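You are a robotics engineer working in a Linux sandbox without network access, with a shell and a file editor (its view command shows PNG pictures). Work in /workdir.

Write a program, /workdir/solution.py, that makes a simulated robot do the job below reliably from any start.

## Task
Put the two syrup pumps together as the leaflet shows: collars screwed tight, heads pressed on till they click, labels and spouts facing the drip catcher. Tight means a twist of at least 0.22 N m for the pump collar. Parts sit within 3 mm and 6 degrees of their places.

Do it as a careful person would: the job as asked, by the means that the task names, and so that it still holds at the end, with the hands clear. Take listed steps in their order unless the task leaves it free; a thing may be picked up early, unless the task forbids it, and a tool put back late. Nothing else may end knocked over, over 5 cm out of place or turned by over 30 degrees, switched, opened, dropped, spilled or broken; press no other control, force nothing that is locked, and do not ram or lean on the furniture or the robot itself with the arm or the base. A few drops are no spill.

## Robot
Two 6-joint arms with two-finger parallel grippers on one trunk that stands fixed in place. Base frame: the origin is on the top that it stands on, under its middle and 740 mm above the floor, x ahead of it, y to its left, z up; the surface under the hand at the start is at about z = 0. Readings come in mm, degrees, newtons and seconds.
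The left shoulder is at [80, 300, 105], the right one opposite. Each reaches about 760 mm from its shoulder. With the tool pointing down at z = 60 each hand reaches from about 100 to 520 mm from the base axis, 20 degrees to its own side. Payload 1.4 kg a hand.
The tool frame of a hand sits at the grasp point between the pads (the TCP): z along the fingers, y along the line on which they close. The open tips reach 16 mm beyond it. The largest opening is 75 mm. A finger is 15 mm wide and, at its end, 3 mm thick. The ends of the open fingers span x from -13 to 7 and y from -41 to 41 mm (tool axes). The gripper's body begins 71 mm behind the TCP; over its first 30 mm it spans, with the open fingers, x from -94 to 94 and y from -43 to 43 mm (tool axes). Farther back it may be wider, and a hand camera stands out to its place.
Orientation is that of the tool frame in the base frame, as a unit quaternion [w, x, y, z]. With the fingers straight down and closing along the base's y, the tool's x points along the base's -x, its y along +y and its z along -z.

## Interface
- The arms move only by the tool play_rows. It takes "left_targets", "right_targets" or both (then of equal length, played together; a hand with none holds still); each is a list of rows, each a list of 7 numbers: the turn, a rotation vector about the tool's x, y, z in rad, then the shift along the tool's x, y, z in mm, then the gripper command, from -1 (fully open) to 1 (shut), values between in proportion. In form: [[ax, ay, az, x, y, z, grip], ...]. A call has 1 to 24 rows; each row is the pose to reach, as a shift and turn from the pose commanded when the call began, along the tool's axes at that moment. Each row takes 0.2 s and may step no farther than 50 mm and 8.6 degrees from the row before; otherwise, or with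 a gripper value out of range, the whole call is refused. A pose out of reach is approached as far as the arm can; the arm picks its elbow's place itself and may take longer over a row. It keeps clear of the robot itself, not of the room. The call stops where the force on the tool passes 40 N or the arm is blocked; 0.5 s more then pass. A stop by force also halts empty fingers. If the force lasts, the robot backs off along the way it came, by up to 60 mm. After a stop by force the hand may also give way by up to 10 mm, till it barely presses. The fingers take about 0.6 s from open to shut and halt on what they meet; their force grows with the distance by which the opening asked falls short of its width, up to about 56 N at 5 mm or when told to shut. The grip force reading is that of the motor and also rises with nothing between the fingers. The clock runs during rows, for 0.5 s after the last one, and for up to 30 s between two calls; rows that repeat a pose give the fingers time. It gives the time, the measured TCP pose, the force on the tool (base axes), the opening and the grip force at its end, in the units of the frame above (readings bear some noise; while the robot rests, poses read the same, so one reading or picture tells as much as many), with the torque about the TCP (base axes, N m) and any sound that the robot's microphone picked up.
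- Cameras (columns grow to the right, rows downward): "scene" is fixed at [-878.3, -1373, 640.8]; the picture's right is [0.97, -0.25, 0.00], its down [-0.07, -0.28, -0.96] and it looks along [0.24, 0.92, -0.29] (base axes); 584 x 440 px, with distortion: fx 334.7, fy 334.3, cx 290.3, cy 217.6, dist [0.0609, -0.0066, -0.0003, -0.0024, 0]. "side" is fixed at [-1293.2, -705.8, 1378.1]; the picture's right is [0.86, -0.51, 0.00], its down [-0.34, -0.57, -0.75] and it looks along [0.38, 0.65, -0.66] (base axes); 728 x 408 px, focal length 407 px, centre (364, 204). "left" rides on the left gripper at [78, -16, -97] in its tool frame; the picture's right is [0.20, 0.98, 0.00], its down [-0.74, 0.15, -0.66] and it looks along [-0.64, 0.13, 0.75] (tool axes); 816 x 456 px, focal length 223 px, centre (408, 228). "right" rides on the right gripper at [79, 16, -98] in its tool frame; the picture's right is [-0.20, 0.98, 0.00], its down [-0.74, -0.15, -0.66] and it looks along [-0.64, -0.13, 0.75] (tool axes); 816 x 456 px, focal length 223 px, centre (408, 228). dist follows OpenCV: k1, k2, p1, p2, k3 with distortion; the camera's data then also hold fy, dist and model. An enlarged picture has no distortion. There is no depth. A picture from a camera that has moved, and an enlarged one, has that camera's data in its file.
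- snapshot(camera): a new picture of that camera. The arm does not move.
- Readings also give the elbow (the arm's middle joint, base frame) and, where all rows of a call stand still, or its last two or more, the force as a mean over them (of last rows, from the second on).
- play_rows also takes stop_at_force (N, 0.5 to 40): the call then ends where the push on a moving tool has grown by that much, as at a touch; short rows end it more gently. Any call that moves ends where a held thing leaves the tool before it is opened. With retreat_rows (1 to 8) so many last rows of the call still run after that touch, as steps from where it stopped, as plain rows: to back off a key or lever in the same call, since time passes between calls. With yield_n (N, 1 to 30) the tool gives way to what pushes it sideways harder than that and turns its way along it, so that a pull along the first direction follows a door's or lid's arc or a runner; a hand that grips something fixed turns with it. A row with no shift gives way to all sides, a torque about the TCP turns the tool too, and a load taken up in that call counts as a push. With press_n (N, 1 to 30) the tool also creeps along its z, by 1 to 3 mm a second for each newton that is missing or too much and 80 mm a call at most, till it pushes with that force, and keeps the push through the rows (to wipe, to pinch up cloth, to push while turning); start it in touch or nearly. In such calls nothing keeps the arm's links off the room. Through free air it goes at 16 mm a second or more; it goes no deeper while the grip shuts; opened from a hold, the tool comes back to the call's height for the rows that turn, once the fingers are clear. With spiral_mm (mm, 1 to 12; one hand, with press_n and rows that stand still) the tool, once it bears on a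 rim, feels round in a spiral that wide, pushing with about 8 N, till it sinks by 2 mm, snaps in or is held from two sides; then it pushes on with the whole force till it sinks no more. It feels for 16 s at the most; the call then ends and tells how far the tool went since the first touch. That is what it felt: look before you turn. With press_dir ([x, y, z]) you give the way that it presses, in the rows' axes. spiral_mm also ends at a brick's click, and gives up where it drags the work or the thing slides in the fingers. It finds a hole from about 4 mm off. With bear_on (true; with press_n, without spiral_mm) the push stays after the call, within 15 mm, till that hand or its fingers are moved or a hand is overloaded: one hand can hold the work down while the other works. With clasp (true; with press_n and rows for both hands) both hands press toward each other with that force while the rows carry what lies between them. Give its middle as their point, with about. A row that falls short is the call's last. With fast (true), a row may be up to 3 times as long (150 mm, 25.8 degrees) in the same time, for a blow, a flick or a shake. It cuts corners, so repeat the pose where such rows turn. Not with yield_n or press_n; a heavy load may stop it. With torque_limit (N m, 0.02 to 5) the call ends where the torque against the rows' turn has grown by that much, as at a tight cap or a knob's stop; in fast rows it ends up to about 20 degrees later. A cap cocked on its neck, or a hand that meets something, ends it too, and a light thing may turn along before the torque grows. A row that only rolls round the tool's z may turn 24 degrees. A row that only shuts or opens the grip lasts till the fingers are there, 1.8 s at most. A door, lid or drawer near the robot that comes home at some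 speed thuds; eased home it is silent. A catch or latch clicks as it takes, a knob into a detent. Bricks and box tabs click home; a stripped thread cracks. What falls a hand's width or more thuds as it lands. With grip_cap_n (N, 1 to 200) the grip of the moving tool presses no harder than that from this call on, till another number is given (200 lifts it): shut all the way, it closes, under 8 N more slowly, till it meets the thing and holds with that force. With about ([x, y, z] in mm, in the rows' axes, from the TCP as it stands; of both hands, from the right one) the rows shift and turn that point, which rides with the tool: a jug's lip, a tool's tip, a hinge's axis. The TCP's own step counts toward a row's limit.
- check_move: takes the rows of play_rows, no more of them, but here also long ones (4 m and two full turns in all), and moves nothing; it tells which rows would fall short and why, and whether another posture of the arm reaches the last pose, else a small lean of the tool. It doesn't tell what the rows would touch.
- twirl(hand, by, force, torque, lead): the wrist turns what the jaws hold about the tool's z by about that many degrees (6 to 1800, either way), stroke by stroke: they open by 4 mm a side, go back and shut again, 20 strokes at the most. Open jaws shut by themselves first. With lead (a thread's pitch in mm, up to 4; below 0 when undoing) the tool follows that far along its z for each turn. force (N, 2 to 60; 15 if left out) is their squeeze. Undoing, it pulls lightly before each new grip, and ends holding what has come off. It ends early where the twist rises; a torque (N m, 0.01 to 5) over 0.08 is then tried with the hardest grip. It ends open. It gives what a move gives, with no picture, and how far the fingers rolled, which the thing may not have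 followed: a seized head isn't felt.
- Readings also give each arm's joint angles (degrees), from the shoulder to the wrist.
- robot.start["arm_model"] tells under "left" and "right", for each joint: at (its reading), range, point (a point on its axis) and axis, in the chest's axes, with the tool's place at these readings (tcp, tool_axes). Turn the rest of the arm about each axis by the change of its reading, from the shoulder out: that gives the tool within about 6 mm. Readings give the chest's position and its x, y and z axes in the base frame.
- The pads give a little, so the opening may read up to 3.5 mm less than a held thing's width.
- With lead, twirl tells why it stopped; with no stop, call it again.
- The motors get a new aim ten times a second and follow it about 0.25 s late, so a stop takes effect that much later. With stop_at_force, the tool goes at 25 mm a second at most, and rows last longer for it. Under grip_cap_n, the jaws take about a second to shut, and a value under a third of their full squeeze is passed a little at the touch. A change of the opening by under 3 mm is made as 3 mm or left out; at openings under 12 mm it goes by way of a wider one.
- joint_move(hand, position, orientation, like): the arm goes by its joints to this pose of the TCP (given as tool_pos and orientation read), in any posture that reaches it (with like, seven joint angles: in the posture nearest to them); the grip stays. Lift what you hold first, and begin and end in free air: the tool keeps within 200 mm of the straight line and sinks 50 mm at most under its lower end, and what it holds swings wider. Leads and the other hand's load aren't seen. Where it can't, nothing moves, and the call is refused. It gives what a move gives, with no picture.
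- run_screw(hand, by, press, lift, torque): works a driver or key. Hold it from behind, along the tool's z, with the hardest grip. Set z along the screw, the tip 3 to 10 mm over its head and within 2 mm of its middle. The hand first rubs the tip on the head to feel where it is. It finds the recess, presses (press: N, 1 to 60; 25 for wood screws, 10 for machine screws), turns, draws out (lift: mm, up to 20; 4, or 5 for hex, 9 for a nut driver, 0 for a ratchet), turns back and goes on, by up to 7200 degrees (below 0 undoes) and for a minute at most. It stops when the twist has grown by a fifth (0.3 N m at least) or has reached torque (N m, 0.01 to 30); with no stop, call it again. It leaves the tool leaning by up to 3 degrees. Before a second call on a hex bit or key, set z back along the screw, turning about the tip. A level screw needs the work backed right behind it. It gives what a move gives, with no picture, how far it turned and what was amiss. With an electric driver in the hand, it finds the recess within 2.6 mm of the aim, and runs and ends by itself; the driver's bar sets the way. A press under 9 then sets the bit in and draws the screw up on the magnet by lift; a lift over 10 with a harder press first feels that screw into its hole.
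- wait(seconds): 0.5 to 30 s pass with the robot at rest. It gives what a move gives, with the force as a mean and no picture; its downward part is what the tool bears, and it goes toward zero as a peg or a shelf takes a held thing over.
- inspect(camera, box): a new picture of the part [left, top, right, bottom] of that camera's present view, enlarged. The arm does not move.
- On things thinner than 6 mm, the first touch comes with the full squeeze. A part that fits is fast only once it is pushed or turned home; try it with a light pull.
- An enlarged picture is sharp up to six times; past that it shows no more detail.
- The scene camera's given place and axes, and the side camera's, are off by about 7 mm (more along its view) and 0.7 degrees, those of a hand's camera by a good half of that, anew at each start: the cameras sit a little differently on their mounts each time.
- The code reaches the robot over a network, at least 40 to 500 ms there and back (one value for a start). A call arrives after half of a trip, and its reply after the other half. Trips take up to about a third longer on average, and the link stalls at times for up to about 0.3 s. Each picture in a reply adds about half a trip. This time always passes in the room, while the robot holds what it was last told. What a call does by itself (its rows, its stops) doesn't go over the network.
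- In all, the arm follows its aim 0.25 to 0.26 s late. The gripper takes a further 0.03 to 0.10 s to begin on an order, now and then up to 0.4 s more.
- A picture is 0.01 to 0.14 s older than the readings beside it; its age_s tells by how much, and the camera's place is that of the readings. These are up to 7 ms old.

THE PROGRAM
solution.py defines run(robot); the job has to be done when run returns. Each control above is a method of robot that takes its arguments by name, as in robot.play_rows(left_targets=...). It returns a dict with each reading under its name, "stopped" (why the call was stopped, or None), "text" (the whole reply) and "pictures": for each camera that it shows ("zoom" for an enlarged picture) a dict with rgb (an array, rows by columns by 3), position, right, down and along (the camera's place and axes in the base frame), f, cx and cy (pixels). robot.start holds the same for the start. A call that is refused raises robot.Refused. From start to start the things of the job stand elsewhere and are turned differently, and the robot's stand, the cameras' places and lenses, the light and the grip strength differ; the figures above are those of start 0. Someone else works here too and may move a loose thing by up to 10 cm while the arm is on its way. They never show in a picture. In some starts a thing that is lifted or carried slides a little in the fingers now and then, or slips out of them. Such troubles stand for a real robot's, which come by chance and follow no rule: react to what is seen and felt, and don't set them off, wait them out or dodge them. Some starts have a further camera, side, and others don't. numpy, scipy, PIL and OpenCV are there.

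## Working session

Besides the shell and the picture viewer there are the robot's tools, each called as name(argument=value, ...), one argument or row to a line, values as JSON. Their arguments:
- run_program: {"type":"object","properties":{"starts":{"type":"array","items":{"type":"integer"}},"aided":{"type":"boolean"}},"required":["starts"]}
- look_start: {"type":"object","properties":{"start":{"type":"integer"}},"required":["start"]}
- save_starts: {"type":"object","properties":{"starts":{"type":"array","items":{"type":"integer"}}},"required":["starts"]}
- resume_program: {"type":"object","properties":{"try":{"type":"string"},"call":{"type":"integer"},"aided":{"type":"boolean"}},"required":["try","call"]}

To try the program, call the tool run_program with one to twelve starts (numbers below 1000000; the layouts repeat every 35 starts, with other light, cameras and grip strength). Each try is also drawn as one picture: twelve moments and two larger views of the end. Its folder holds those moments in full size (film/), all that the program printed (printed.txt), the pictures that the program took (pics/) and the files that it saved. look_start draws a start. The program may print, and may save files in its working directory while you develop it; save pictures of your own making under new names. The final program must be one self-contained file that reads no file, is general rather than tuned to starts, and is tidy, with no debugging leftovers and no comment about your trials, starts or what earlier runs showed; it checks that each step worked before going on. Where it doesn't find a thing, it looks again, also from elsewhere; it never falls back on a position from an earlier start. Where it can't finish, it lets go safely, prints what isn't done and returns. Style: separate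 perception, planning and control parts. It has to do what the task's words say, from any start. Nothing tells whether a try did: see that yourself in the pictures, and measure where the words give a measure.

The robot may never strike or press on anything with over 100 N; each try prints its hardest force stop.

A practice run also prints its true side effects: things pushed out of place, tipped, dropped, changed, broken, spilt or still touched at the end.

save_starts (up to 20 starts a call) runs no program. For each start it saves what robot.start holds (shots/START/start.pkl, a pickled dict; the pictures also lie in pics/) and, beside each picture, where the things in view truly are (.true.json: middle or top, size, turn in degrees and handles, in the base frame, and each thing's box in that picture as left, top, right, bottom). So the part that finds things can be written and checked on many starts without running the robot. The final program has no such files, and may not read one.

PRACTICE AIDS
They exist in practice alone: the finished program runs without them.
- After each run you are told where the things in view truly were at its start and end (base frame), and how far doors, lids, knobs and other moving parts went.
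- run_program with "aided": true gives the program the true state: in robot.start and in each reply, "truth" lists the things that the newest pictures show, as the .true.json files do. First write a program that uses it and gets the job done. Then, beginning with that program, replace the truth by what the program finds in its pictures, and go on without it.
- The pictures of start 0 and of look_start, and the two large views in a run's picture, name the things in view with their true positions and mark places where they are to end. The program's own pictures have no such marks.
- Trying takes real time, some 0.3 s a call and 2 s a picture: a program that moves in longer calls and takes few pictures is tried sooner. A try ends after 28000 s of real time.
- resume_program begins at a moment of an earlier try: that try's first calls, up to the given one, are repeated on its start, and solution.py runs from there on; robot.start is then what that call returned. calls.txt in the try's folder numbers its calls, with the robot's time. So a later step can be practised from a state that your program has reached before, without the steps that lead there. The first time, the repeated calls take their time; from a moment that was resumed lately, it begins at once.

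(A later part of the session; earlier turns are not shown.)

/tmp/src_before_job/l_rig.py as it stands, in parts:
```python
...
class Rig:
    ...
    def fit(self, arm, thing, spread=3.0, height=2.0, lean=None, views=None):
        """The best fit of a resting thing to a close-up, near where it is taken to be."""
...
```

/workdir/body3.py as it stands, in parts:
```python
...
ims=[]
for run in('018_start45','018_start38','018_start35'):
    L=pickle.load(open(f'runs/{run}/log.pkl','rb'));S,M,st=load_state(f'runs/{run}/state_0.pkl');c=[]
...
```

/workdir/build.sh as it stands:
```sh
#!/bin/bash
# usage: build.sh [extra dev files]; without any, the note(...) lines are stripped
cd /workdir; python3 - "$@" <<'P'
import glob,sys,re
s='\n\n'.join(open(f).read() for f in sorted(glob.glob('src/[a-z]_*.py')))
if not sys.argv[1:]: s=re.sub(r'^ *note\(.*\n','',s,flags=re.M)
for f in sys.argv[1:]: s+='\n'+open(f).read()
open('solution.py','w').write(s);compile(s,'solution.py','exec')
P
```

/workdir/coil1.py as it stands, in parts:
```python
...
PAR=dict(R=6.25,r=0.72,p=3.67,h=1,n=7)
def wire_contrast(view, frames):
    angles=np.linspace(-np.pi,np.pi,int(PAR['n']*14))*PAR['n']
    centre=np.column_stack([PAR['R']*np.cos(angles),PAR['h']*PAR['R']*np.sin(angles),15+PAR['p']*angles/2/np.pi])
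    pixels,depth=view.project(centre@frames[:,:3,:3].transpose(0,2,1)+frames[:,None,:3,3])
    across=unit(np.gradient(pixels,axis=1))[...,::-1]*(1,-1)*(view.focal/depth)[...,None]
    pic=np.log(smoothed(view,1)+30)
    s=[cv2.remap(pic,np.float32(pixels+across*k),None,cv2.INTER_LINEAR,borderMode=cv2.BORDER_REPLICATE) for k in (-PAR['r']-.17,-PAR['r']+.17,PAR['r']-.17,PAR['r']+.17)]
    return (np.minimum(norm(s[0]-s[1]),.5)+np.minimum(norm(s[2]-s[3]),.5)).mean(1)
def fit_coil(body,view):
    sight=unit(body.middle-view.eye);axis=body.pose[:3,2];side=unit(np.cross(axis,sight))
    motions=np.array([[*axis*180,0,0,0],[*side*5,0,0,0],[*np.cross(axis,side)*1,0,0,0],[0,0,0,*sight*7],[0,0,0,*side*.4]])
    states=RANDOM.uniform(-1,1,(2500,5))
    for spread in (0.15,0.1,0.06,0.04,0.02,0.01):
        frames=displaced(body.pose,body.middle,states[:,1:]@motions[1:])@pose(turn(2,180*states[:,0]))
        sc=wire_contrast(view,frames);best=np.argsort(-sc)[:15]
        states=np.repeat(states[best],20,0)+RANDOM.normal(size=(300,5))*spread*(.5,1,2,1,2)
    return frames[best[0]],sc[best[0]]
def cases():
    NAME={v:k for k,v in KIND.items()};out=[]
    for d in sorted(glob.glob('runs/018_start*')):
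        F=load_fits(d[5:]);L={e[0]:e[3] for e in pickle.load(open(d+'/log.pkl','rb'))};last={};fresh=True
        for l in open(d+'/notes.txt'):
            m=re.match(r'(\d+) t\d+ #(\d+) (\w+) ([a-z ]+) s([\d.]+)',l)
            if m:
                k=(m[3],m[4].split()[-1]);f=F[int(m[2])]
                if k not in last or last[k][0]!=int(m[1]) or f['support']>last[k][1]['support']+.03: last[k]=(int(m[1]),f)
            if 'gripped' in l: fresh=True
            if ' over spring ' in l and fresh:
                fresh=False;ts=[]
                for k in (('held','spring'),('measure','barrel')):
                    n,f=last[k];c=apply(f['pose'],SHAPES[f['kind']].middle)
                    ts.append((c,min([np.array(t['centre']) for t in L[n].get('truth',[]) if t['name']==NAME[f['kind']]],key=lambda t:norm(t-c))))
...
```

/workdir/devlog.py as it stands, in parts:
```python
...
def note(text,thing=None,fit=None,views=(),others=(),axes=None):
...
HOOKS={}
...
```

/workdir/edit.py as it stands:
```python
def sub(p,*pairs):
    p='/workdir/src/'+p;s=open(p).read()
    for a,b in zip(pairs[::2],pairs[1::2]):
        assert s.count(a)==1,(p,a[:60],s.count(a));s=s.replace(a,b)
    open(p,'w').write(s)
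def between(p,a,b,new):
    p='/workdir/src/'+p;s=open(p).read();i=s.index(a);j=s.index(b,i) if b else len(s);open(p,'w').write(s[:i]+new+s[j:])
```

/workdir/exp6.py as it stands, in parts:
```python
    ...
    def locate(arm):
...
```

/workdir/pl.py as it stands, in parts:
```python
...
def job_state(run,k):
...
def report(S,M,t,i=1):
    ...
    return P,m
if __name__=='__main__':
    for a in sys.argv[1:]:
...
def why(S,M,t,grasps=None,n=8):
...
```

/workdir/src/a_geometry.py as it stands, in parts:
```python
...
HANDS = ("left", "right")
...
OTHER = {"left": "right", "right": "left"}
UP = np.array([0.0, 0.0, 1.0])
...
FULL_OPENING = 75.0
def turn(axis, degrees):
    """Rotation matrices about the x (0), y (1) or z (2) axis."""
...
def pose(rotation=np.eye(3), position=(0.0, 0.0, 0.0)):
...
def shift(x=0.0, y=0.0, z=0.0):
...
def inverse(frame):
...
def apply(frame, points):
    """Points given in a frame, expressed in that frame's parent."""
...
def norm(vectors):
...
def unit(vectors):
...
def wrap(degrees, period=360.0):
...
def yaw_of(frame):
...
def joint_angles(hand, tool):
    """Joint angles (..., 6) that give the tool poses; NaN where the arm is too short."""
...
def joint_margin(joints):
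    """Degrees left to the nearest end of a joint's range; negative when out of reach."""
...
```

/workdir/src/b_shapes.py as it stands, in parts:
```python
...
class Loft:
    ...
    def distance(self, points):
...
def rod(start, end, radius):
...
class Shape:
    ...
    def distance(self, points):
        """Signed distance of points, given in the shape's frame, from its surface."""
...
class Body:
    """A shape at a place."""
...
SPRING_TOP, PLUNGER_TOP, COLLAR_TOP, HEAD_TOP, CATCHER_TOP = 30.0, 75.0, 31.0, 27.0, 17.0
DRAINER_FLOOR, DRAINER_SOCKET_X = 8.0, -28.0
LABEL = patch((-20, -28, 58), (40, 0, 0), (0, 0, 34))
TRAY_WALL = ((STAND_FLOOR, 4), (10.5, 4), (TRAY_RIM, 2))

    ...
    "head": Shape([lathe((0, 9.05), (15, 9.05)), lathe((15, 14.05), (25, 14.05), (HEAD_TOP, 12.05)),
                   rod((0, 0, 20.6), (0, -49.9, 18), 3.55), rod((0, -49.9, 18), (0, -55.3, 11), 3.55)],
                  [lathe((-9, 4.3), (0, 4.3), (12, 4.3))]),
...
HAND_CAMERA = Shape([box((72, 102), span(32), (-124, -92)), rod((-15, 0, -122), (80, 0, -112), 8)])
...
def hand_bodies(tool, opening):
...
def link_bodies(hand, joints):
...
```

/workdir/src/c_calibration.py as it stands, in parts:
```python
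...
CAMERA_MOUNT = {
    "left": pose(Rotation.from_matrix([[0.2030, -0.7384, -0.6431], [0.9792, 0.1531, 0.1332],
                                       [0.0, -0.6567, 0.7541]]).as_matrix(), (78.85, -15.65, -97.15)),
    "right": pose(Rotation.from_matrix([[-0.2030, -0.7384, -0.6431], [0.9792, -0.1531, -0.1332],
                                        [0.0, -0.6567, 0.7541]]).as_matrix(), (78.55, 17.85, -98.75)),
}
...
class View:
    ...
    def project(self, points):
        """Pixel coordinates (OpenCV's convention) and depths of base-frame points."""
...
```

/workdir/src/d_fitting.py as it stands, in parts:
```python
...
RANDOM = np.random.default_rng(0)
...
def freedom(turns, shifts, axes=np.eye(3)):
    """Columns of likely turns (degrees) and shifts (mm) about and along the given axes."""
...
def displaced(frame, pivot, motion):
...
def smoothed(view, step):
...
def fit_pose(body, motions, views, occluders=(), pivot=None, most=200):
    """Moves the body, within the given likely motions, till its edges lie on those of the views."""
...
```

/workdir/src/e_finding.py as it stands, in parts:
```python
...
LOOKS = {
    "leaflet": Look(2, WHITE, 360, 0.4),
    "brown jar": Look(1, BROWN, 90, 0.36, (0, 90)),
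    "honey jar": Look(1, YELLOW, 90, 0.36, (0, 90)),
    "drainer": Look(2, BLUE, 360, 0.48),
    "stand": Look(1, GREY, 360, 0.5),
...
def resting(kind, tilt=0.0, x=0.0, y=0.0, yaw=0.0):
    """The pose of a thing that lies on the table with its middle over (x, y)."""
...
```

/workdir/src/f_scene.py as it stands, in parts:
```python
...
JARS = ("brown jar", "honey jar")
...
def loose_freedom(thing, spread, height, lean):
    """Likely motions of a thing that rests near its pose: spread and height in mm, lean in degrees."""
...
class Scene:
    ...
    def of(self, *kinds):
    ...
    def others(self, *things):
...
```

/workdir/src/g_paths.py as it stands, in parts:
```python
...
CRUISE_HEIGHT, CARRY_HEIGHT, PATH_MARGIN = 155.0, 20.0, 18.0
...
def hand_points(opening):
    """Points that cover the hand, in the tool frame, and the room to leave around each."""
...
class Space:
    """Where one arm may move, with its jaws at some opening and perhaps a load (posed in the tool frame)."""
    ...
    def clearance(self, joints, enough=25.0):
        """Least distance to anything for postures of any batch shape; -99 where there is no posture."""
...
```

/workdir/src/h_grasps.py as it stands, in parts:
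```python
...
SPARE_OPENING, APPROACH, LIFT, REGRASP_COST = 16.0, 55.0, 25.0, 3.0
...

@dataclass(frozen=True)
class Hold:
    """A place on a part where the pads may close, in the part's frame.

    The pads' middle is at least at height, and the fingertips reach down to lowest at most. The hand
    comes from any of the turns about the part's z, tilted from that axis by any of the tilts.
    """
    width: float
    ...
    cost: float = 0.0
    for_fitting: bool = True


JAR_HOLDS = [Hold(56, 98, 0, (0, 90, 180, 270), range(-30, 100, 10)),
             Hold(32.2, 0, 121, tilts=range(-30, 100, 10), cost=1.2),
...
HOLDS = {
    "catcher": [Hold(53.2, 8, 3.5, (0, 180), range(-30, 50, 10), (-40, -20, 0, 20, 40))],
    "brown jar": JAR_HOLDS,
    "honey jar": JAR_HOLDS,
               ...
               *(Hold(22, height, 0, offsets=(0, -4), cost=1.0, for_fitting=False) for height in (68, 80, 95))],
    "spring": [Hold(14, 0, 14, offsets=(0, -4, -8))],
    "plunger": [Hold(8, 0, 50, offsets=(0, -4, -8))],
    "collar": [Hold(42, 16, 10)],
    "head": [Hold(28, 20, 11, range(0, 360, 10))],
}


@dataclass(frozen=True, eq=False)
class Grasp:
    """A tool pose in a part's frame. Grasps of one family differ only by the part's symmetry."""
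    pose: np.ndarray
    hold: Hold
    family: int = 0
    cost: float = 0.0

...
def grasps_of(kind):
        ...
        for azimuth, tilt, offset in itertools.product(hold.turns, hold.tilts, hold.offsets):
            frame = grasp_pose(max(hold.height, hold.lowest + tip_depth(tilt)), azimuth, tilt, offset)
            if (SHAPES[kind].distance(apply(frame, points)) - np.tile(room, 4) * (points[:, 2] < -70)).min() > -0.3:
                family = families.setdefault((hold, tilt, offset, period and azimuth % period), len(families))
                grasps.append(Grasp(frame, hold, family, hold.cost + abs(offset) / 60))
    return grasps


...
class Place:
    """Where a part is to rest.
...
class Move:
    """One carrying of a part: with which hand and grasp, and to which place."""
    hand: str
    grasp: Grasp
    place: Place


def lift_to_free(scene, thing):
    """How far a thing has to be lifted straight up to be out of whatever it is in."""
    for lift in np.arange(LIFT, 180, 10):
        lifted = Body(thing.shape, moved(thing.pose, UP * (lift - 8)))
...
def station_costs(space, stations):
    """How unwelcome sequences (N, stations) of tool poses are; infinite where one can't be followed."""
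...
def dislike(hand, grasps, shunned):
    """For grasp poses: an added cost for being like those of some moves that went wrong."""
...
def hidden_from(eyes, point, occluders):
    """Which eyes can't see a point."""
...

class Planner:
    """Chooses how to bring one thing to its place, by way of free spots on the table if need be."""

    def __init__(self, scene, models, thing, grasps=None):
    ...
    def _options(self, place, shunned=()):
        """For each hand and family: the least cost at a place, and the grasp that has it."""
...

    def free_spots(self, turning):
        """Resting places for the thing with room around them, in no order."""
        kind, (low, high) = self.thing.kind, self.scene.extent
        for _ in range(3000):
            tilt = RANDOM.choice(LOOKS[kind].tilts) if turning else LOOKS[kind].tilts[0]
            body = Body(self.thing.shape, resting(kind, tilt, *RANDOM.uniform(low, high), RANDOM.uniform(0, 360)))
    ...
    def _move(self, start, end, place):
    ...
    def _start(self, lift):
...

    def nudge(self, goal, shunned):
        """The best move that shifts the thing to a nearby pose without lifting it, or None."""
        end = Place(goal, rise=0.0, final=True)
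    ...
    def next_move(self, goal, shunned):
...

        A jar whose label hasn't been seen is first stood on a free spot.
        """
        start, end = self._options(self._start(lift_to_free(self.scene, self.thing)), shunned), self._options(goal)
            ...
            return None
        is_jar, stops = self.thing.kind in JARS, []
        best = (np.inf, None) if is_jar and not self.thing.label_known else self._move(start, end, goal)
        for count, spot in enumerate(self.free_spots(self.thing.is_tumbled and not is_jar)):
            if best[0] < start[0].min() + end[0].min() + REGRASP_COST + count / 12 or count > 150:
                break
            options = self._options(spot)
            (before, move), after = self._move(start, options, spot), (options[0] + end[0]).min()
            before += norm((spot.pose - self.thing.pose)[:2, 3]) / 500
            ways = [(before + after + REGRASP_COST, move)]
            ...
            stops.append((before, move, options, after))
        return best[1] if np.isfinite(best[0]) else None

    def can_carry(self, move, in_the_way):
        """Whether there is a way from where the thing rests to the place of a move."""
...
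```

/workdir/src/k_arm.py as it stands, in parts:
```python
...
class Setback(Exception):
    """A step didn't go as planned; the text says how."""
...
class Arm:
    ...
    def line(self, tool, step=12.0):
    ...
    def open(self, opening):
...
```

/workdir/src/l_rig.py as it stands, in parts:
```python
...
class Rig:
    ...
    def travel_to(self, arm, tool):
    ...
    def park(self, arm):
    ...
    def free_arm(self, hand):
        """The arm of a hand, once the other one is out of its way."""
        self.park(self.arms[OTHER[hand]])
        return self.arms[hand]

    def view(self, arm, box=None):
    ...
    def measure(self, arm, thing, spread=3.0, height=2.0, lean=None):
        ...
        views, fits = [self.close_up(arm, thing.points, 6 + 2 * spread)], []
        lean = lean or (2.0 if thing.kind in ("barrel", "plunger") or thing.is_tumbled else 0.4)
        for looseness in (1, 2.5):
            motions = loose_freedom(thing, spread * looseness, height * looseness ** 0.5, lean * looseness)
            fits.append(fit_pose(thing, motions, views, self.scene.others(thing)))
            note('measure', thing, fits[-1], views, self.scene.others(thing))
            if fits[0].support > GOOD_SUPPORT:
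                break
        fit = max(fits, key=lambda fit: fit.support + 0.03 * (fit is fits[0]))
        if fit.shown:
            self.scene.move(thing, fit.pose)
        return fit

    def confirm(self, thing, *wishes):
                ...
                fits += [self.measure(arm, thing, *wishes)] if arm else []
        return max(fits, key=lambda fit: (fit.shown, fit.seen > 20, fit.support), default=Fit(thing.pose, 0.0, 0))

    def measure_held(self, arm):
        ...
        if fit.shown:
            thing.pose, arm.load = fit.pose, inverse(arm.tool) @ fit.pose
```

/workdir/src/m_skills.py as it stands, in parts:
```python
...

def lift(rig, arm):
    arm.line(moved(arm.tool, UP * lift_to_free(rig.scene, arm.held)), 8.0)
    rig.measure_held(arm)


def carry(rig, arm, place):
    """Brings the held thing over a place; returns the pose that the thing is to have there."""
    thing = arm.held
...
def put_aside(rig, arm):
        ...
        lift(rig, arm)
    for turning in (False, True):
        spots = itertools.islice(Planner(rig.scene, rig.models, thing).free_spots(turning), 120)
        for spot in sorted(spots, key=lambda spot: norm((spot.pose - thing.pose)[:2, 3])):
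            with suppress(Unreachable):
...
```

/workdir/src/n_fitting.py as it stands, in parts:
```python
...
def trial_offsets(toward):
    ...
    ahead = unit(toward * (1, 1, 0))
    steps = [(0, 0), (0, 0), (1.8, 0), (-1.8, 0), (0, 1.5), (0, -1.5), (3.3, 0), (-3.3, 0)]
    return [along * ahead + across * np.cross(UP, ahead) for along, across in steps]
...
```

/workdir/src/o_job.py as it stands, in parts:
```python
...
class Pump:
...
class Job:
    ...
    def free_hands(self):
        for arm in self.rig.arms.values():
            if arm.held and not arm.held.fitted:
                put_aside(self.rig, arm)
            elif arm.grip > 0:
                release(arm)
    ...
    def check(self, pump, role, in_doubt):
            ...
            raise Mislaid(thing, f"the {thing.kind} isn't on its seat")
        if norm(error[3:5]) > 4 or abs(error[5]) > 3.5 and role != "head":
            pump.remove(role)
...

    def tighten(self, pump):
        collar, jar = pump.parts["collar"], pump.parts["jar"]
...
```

```bash
cd /workdir && export OMP_NUM_THREADS=1; python3 - <<'P'
from edit import *
open('src/d_fitting.py','a').write('''

def wire_contrast(view, frames):
    """For poses of a spring: how clearly the view shows both edges of the wire of its middle turns."""
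    turns = np.linspace(-3.5, 3.5, 98)
    wire = np.column_stack([turn(2, 360 * turns)[:, :2, 0] * COIL_RADIUS, SPRING_TOP / 2 + COIL_PITCH * turns])
    pixels, depth = view.project(wire @ frames[:, :3, :3].transpose(0, 2, 1) + frames[:, None, :3, 3])
    across = unit(np.gradient(pixels, axis=1))[..., ::-1] * (1, -1) * (view.focal / depth)[..., None]
    picture, contrast = np.log(smoothed(view, 1) + 30), 0.0
    for edge in (-WIRE_RADIUS, WIRE_RADIUS):
        before, after = (cv2.remap(picture, np.float32(pixels + across * (edge + step)), None, cv2.INTER_LINEAR,
                                   borderMode=cv2.BORDER_REPLICATE) for step in (-0.17, 0.17))
        contrast += np.minimum(norm(after - before), 0.5).mean(1)
    return contrast


def fit_coil(frame, view, lean):
    """A spring's pose corrected by the spacing of its turns, which tells its distance better than its outline does."""
    middle, axis = apply(frame, UP * SPRING_TOP / 2), frame[:3, 2]
    sight = unit(middle - view.eye)
    if abs(sight @ axis) > 0.8:
        return frame
    side = unit(np.cross(axis, sight))
    motions = freedom([lean, 0.0, 1.0], [0.4, 0.0, 7.0], np.column_stack([side, np.cross(sight, side), sight]))
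    states = RANDOM.uniform(-1, 1, (5000, 5))
    for spread in np.geomspace(0.15, 0.01, 9):
        frames = displaced(frame, middle, states[:, 1:] @ motions.T) @ pose(turn(2, 180 * states[:, 0]))
        best = np.argsort(0.004 * (states[:, 1:] ** 2).sum(1) - wire_contrast(view, frames))[:20]
        states = np.repeat(states[best], 20, 0) + RANDOM.normal(size=(400, 5)) * spread * (0.5, 1, 2, 2, 1)
    return frames[best[0]] @ pose(turn(2, -yaw_of(inverse(frame) @ frames[best[0]])))
''')
sub('b_shapes.py','DRAINER_FLOOR, DRAINER_SOCKET_X = 8.0, -28.0\n','COIL_RADIUS, COIL_PITCH, WIRE_RADIUS = 6.25, 3.69, 0.8\nDRAINER_FLOOR, DRAINER_SOCKET_X = 8.0, -28.0\n')
sub('l_rig.py',
'''        lean = lean or (2.0 if thing.kind in ("barrel", "plunger") or thing.is_tumbled else 0.4)
        for looseness in (1, 2.5):
            motions = loose_freedom(thing, spread * looseness, height * looseness ** 0.5, lean * looseness)
            fits.append(fit_pose(thing, motions, views, self.scene.others(thing)))
''','''        lean = lean or (2.0 if thing.kind in ("barrel", "plunger") or thing.is_tumbled else 0.4)
        other, occluders = self.arms[OTHER[arm.hand]], self.scene.others(thing)
        if other.held is thing:
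            height, lean, occluders = spread, spread, occluders + other.bodies()
        for looseness in (1, 2.5):
            motions = loose_freedom(thing, spread * looseness, height * looseness ** 0.5, lean * looseness)
            fits.append(fit_pose(thing, motions, views, occluders))
''',
'''            self.scene.move(thing, fit.pose)
        return fit
''','''            self.scene.move(thing, fit_coil(fit.pose, views[0], 1 + lean) if thing.kind == "spring" else fit.pose)
        return fit
''',
'''            thing.pose, arm.load = fit.pose, inverse(arm.tool) @ fit.pose
''','''            thing.pose = fit_coil(fit.pose, views[0], 5.0) if thing.kind == "spring" else fit.pose
            arm.load = inverse(arm.tool) @ thing.pose
''',
'''        """The arm of a hand, once the other one is out of its way."""
        self.park(self.arms[OTHER[hand]])
''','''        """The arm of a hand, once the other one is out of its way, unless that is holding something out to it."""
        if not self.arms[OTHER[hand]].held:
            self.park(self.arms[OTHER[hand]])
''')
sub('h_grasps.py',
'''@dataclass(frozen=True)
class Hold:
    """A place on a part where the pads may close, in the part's frame.

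    The pads' middle is at least at height, and the fingertips reach down to lowest at most. The hand
    comes from any of the turns about the part's z, tilted from that axis by any of the tilts.
''','''@dataclass(frozen=True, eq=False)
class Hold:
    """A place where the pads may close on a part, given in a frame on that part.

    The pads' middle is at least at height, and the fingertips reach down to lowest at most. The hand
    comes from any of the turns about the frame's z, tilted from that axis by any of the tilts.
''',
'''    for_fitting: bool = True

''','''    for_fitting: bool = True
    frame: np.ndarray = field(default_factory=pose)

''',
'''    "catcher": [Hold(53.2, 8, 3.5, (0, 180), range(-30, 50, 10), (-40, -20, 0, 20, 40))],
''','''    "catcher": [Hold(53.2, 8, 3.5, (0, 180), range(-30, 50, 10), (-20, 0, 20)),
                Hold(53.2, 8, 3.5, (0, 180), range(-30, 50, 10), (-40, 40), cost=0.5),
                Hold(53.2, 8, 3.5, (0, 180), range(-60, 60, 10), (-62, 62), cost=2.0, for_fitting=False),
                Hold(53.2, 5, 0, (0, 180), range(150, 230, 10), (-40, 0, 40), for_fitting=False)],
''',
'''    "spring": [Hold(14, 0, 14, offsets=(0, -4, -8))],
    "plunger": [Hold(8, 0, 50, offsets=(0, -4, -8))],
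''','''    "spring": [Hold(14, 0, 14, offsets=(0, -3)), Hold(14, 0, 14, offsets=(-6,), cost=1.5)],
    "plunger": [Hold(8, 0, 50, offsets=(0, -3)), Hold(8, 0, 50, offsets=(-6,), cost=1.5),
                Hold(15.8, 10, 0, offsets=(0, -3), cost=1.0, for_fitting=False)],
''',
'''    "head": [Hold(28, 20, 11, range(0, 360, 10))],
''','''    "head": [Hold(28, 20, 11, range(0, 360, 10)),
             Hold(18, 4, 0, cost=1.0, for_fitting=False),
             Hold(7.1, 35, 0, tilts=range(40, 140, 10), offsets=(0, -4), cost=1.5, for_fitting=False, frame=SPOUT.frame)],
''',
'hold.cost + abs(offset) / 60','hold.cost + abs(offset) / 100',
'''    """One carrying of a part: with which hand and grasp, and to which place."""
    hand: str
    grasp: Grasp
    place: Place
''','''    """One carrying of a part: with which hand and grasp, and to which place.

    If that place is in mid-air, onward is the move with which the other hand takes over.
    """
    hand: str
    grasp: Grasp
    place: Place
    onward: "Move" = None
''',
'''class Planner:
    """Chooses how to bring one thing to its place, by way of free spots on the table if need be."""
''','''def can_share(shape, giving, taking):
    """Whether the hand of one move can see and grip a part while the hand of another holds it."""
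    bodies = [Body(HAND_CAMERA, giving.grasp.pose)] + [
        body for spare in (0, SPARE_OPENING) for body in hand_bodies(giving.grasp.pose, giving.grasp.hold.width + spare)]
    points, room = hand_points(round(taking.grasp.hold.width + SPARE_OPENING))
    stations = [taking.grasp.pose @ shift(z=-back) for back in (0, APPROACH / 2, APPROACH)]
    eyes = (np.array(stations) @ CAMERA_MOUNT[taking.hand])[:, :3, 3]
    return (all((body.distance(apply(station, points)) - 3 * room).min() > 6 for station in stations for body in bodies)
            and not hidden_from(eyes, shape.middle, bodies).any())


class Planner:
    """Chooses how to bring one thing to its place, by way of free spots on the table or the other hand if need be."""
''',
'''        is_jar, stops = self.thing.kind in JARS, []
        best = (np.inf, None) if is_jar and not self.thing.label_known else self._move(start, end, goal)
        for count, spot in enumerate(self.free_spots(self.thing.is_tumbled and not is_jar)):
''','''        is_jar, stops = self.thing.kind in JARS, []
        best = (np.inf, None) if is_jar and not self.thing.label_known else self._move(start, end, goal)
        for count, spot in enumerate(self.free_spots()):
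            if count == 25 and np.isinf(best[0]) and not is_jar:
                best = self._passing(shunned, [goal] + [stop[1].place for stop in stops if np.isfinite(stop[3])][:4])
                if best[1]:
                    break
''',
'def free_spots(self, turning):\n        """Resting places for the thing with room around them, in no order."""',
'def free_spots(self, any_way_up=False):\n        """Resting places for the thing with room around them, in no order."""',
'if turning else LOOKS','if any_way_up else LOOKS',
'''    def nudge(self, goal, shunned):
''','''    def _meeting(self, giving, taking):
        """The cost and the pose of the best place in mid-air for the hands of two moves to meet."""
        frames = pose(Rotation.random(3000, RANDOM).as_matrix(), RANDOM.uniform((150, -160, 150), (460, 160, 400), (3000, 3)))
        for move in (giving, taking):
            frames = frames[joint_margin(joint_angles(move.hand, frames @ move.grasp.pose)) > 10]
        frames = frames[:30]
        if not len(frames):
            return np.inf, None
        costs, postures = frames[:, 2, 3] / 300, []
        for move in (giving, taking):
            space = Space(self.models[move.hand], self.obstacles, move.grasp.hold.width + SPARE_OPENING)
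            stations = np.stack([frames @ move.grasp.pose @ shift(z=-back) for back in (0, APPROACH)], 1)
            postures.append(space.postures(stations))
            costs += np.where(space.clearance(postures[-1]).min(1) > PATH_MARGIN, station_costs(space, stations), np.inf)
        for k in np.argsort(costs)[:np.isfinite(costs).sum()]:
            giver = link_bodies(giving.hand, postures[0][k, 0])
            if Space(self.models[taking.hand], giver, FULL_OPENING).clearance(postures[1][k]).min() > PATH_MARGIN:
                return costs[k], frames[k]
        return np.inf, None

    def _passing(self, shunned, places):
        """The cost and the move of the best way to one of some places on which the thing passes from hand to hand."""
        start, ways = self._start(lift_to_free(self.scene, self.thing)), []
        extra = np.array([grasp.cost for grasp in self.grasps])
        firsts = {hand: self.costs(start, hand) + extra + dislike(hand, self.frames, shunned) for hand in HANDS}
        for place in places:
            for taker, least in zip(HANDS, self._options(place)[0]):
                totals = firsts[OTHER[taker]][:, None] + least[self.families]
                pairs = np.argwhere(np.isfinite(totals) & (self.frames[:, :3, 2] @ self.frames[:, :3, 2].T < 0.2))
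                order = np.argsort(totals[tuple(pairs.T)] + RANDOM.uniform(0, 4, len(pairs)))
                for first, second in pairs[order[:250]]:
                    giving, taking = Move(OTHER[taker], self.grasps[first], start), Move(taker, self.grasps[second], place)
                    if can_share(self.thing.shape, giving, taking):
                        cost, frame = self._meeting(giving, taking)
                        if np.isfinite(cost):
                            ways.append((cost + totals[first, second], replace(giving, place=Place(frame, rise=0.0), onward=taking)))
            if ways:
                break
        return min(ways, key=lambda way: way[0], default=(np.inf, None))

    def nudge(self, goal, shunned):
''')
sub('b_shapes.py','rod((0, 0, 20.6), (0, -49.9, 18), 3.55), rod(','SPOUT, rod(','TRAY_WALL = (','SPOUT = rod((0, 0, 20.6), (0, -49.9, 18), 3.55)\nTRAY_WALL = (')
sub('m_skills.py',
'''def carry(rig, arm, place):
''','''def hand_over(rig, giver, move):
    """Holds the held thing out to the other hand, which takes it; returns that hand's arm."""
    rig.travel_to(giver, move.place.pose @ move.grasp.pose)
    rig.measure_held(giver)
    taker = take(rig, giver.held, move.onward)
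    giver.held = None
    giver.open(giver.opening + SPARE_OPENING)
    giver.line(giver.tool @ shift(z=-APPROACH))
    rig.measure_held(taker)
    rig.park(giver)
    return taker


def carry(rig, arm, place):
''',
'''    for turning in (False, True):
        spots = itertools.islice(Planner(rig.scene, rig.models, thing).free_spots(turning), 120)
''','''    for any_way_up in (False, True):
        spots = itertools.islice(Planner(rig.scene, rig.models, thing).free_spots(any_way_up), 120)
''',
'''        lift(rig, arm)
        if move.place.final:
''','''        lift(rig, arm)
        if move.onward:
            arm, move = hand_over(rig, arm, move), move.onward
        if move.place.final:
''')
sub('n_fitting.py','steps = [(0, 0), (0, 0), (1.8, 0), (-1.8, 0), (0, 1.5), (0, -1.5), (3.3, 0), (-3.3, 0)]','steps = [(0, 0), (0, 0), (2.2, 0), (-2.2, 0), (4.4, 0), (-4.4, 0), (0, 1.8), (0, -1.8)]')
sub('o_job.py',
'''        for arm in self.rig.arms.values():
            if arm.held and not arm.held.fitted:
                put_aside(self.rig, arm)
''','''        for arm in sorted(self.rig.arms.values(), key=lambda arm: arm.held is not None):
            if arm.held and not arm.held.fitted:
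                put_aside(self.rig, self.rig.free_arm(arm.hand))
''')
P
grep -n "rests barrel" -B8 -A6 runs/018_start38/notes.txt | cut -c1-160 | head -50; python3 stats.py 018 | grep -v "^start" 
```

```text
178-263 t408   lower left 11.4 asked 10.2 push 0.0 side [-0.2 -0.4] strain [-0.9  1.   0.7]
179-264 t409   lower left 8.0 asked 7.2 push 0.0 side [-0.5 -0.4] strain [-1.1  1.1  0.6]
180-265 t410   lower left 5.6 asked 4.2 push 0.0 side [-0.6 -0.7] strain [-0.4  0.2  0.6]
181-266 t411   lower left 2.6 asked 1.2 push 0.0 side [ 0.  -0.6] strain [-0.9  0.9  0.6]
182-267 t412   lower left 1.2 asked -1.3 push 0.0 side [ 0.4 -0.8] strain [-1.1  1.3  0.9]
183-268 t414   lower left -0.6 asked -2.8 push 0.0 side [ 0.4 -1.3] strain [-0.7  0.9  0.6]
184-268 t414 in barrel [ 0.1 -0.2 -0.1  0.8 -1.1 34.4]
185-272 t418 #38 measure barrel s0.84 n54 d[-0.   0.   0.  -0.2  0.2 -4.1] at [419.3  15.3  22.3]
186:272 t418 rests barrel [  0.    0.1 120.   -0.2   0.1  -4.1]
187-272 t418 SETBACK the barrel hasn't gone all the way inTraceback (most recent call last):
188-  File "solution.py", line 2513, in persist
189-    step()
190-    ~~~~^^
191-  File "solution.py", line 2746, in g
192-    note('STEP %d %s'%(k,name));f();checkpoint(job,k)
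--
744-862 t1218   lower left 0.1 asked 0.7 push 0.0 side [-0.  -0.7] strain [0.2 0.6 0.3]
745-862 t1218 in barrel [-0.1  0.3 -0.1 -0.7 -0.8 35.1]
746-866 t1222 #145 measure barrel s0.37 n47 d[ 0.9  0.4  0.   0.2  0.  -5.7] at [419.4  16.2  20.7]
747-866 t1222 #146 measure barrel s0.35 n51 d[ 2.1  3.8  0.   0.4 -1.5 -4.2] at [415.5  16.1  22.4]
748-868 t1225 #147 measure barrel s0.24 n119 d[ 1.2 -0.6  0.  -0.3 -0.6 -2.6] at [419.9  16.   23.8]
749-868 t1225 #148 measure barrel s0.21 n122 d[-2.2 -0.5 -0.   0.  -0.2 -0.8] at [420.2  12.4  25.6]
750-871 t1235 #149 measure barrel s0.10 n126 d[ 0.3  0.1  0.  -0.  -0.5  4.2] at [419.4  14.9  30.6]
751-871 t1235 #150 measure barrel s0.12 n104 d[-1.7  0.6 -0.   1.3  4.3 -7.2] at [420.1  17.5  19.2]
752:871 t1235 rests barrel [  -0.    -0.  -127.5    0.     0.     0. ]
753-871 t1235 CHECKPOINT 4
754-871 t1235 STEP 5 fit the barrel of the honey jar
755-926 t1337 doubted []
756-926 t1337 searched everywhere: missing ['barrel']
757-926 t1337 SETBACK no barrel can be foundTraceback (most recent call last):
758-  File "solution.py", line 2513, in persist
('held', 'barrel') 77 [0.64 0.69 0.75]
('held', 'catcher') 33 [0.61 0.64 0.69]
('held', 'collar') 61 [0.76 0.82 0.86]
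('held', 'head') 65 [0.72 0.75 0.81]
('held', 'jar') 82 [0.63 0.72 0.77]
('held', 'plunger') 64 [0.69 0.71 0.79]
('held', 'spring') 76 [0.67 0.69 0.75]
('measure', 'barrel') 245 [0.66 0.74 0.82]
('measure', 'catcher') 33 [0.64 0.68 0.74]
('measure', 'collar') 251 [0.73 0.77 0.84]
('measure', 'head') 95 [0.61 0.79 0.84]
('measure', 'jar') 343 [0.   0.53 0.67]
('measure', 'plunger') 132 [0.59 0.67 0.76]
('measure', 'spring') 64 [0.55 0.61 0.66]
('measure', 'stand') 98 [0.   0.62 0.72]
rests jar 22 side [0.87 2.  ] z [-1.4 -0.1  0.8]
rests barrel 21 side [0.78 1.53] z [-4.1 -0.4  2.1]
rests plunger 20 side [1.1  2.33] z [-1.3  -0.15  0.8 ]
rests collar 19 side [0.61 2.59] z [0.1 0.6 1.4]
rests head 16 side [0.92 2.14] z [0.4  1.05 1.6 ]
```

```bash
cd /workdir && export OMP_NUM_THREADS=1; python3 - <<'P'
from edit import *
sub('l_rig.py','key=lambda fit: (fit.shown, fit.seen > 20, fit.support)','key=lambda fit: (fit.shown, fit.seen > 60, fit.support)')
between('o_job.py','        if norm(error[3:5]) > 4 or','    def tighten','''        if norm(error[3:5]) > 6 or error[5] > max(fitting.slack, 5) and role != "head":
            pump.remove(role)
            raise Setback(f"the {thing.kind} hasn't gone all the way in")
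        if role == "jar":
            self.check_label(pump)

    def check_label(self, pump):
        jar = pump.parts["jar"]
        jar.label_known = False
        self.rig.read_label(jar)
        if abs(wrap(yaw_of(jar.pose) - yaw_of(self.stand.pose))) > 45:
            pump.remove("jar")
            raise Setback(f"the label of the {jar.kind} doesn't face the catcher")

''')
P
cat > ho.py <<'P'
exec(open('pl.py').read().replace("__name__=='__main__'","0"))
for run,k,kind,tilts in (('018_start40',13,'head',(180,90,-90)),('018_start41',9,'collar',(180,90)),('018_start42',0,'catcher',(180,)),('018_start45',14,'head',(None,)),('018_start37',0,'catcher',(None,))):
    S,M,st=job_state(run,k)
    for tilt in tilts:
        t=[t for t in S.of(kind) if not t.fitted][0]
        if tilt is not None: t.pose=resting(kind,tilt,*t.middle[:2],RANDOM.uniform(0,360))
        P,m=report(S,M,t)
        if m:
            print('   hold',m.grasp.hold.width,'tool z in part',m.grasp.pose[:3,2],'at',m.place.pose[:3,3])
            if m.onward: o=m.onward;print('   onward',o.hand,o.grasp.hold.width,o.grasp.pose[:3,2],o.place.final,joint_angles(m.hand,m.place.pose@m.grasp.pose),joint_angles(o.hand,m.place.pose@o.grasp.pose))
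P
sed -i 's/frame = grasp_pose(max(hold.height, hold.lowest + tip_depth(tilt)), azimuth, tilt, offset)/frame = hold.frame @ grasp_pose(max(hold.height, hold.lowest + tip_depth(tilt)), azimuth, tilt, offset)/' src/h_grasps.py; time python3 ho.py
```

```text
head [152. 256.  14.] lean 180 start [39  0] [0.5 inf] end [18 12] [0.1 0.3] direct inf ('left', False) 10s
   hold 18 tool z in part [ 0.17 -0.04  0.98] at [436.13  48.1  163.82]
   onward right 28 [ 0.32  0.88 -0.34] True [ 28.09  -0.43 143.71 -52.24  78.23  14.68] [ 23.87  20.68 102.01  -2.39  47.18  66.78]
head [152. 256.  14.] lean 90 start [0 0] [inf inf] end [18 12] [0.1 0.3] direct inf None 0s
head [152. 256.  14.] lean 90 start [0 0] [inf inf] end [18 12] [0.1 0.3] direct inf None 0s
collar [ 407. -334.   16.] lean 180 start [ 0 10] [inf  0.] end [ 9 12] [0.1 0.1] direct inf ('right', False) 10s
   hold 42 tool z in part [ 0.33 -0.09  0.94] at [352.17  57.78 258.7 ]
   onward left 42 [-0.2   0.74 -0.64] True [ 40.54  -1.8  130.39 -45.49  66.14  32.72] [ 10.51  -3.32 104.02  48.79  37.99  91.84]
collar [ 407. -334.   21.] lean 90 start [ 0 12] [inf  0.] end [ 9 12] [0.1 0.1] direct 0.3 ('right', True) 0s
   hold 42 tool z in part [-0.   -0.98 -0.17] at [406.48 -69.39 137.54]
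catcher [144. 103.   8.] lean 180 start [9 9] [0.1 0.1] end [17 19] [1.4 1.4] direct inf ('right', False) 13s
   hold 53.2 tool z in part [-0.  0.  1.] at [365.27  79.28 216.12]
   onward left 53.2 [ 0.64  0.   -0.77] True [ 35.46  10.99 122.15 -35.34  39.18  97.27] [  9.06  -9.07 147.12 -41.34  44.67  98.63]
head [121. 407.  14.] lean 1 start [5 0] [1.1 inf] end [31 30] [0.1 0.1] direct inf ('left', False) 5s
   hold 7.1 tool z in part [-0.    0.22 -0.97] at [430.07 343.28   0.  ]
catcher [ 96. -51.   8.] lean 1 start [12  2] [0.2 1.6] end [24 30] [0.6 0.6] direct 1.0 ('left', True) 0s
   hold 53.2 tool z in part [-0.17  0.   -0.98] at [314.5  -32.57  14.77]
real	0m43.701s
user	0m42.593s
sys	0m1.096s
```

```bash
cd /workdir && export OMP_NUM_THREADS=1; cat > ho2.py <<'P'
exec(open('pl.py').read().replace("__name__=='__main__'","0"))
S,M,st=job_state('018_start40',13)
t=[t for t in S.of('head') if not t.fitted][0]
t.pose=resting('head',90,152,256,30);why(S,M,t,n=4)
for i in range(3):
    spot=next(Planner(S,M,t).free_spots());t.pose=resting('head',90,*spot.pose[:2,3],RANDOM.uniform(0,360));P,m=report(S,M,t)
    if m: print(m.grasp.hold.width,m.onward and m.onward.place.final)
P
python3 ho2.py; cat > exp9.py <<'P'
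def _bores(job):
    for pump in job.pumps:
        seat=job.seat(pump);arm=job.rig.look_at(apply(seat,UP*152),[],distance=130.0,elevations=(84,90))
        if arm: job.locate(pump,("barrel",),arm);note('EMPTY BORE')
HOOKS[5]=_bores
P
./build.sh devlog.py exp9.py; timeout 500 python3 mock.py 008_start0 2>&1 | tail -15
```

```text
left [-12. -32.  22.] 15 jm 13 own 18 low 6 {}
left [-11. -31.  22.] 18 jm 14 own 12 low 5 {}
left [-10. -30.  22.] 25 jm 13 own 7 low 3 {}
left [ -8. -38.  19.] 40 jm 4 own 14 low 1 {}
head [369. 112.  14.] lean 90 start [1 0] [0.8 inf] end [18 12] [0.1 0.3] direct inf None 36s
head [526. -62.  14.] lean 90 start [ 2 12] [2.7 0.8] end [18 12] [0.1 0.3] direct inf ('right', False) 7s
7.1 False
head [417. -63.  14.] lean 90 start [ 4 13] [1.6 0.8] end [18 12] [0.1 0.3] direct inf ('right', False) 8s
7.1 False
Both pumps are assembled.
008_start0 sim 1416 s, 560 calls, cpu 51 s
```

```bash
cd /workdir && export OMP_NUM_THREADS=1; python3 - <<'P'
from edit import *
sub('h_grasps.py',
'''        return best[1] if np.isfinite(best[0]) else None

    def can_carry''','''        if np.isinf(best[0]):
            spots = itertools.islice(self.free_spots(self.thing.is_tumbled), 60)
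            best = min([best] + [self._move(start, self._options(spot), spot) for spot in spots], key=lambda way: way[0])
        return best[1] if np.isfinite(best[0]) else None

    def can_carry''',
'''        A jar whose label hasn't been seen is first stood on a free spot.
''','''        A jar whose label hasn't been seen is first put on a free spot, and so is a thing that no way leads on from.
''','or count > 150:','or count > 120:')
P
./build.sh devlog.py exp9.py
```

```text
(no output)
```

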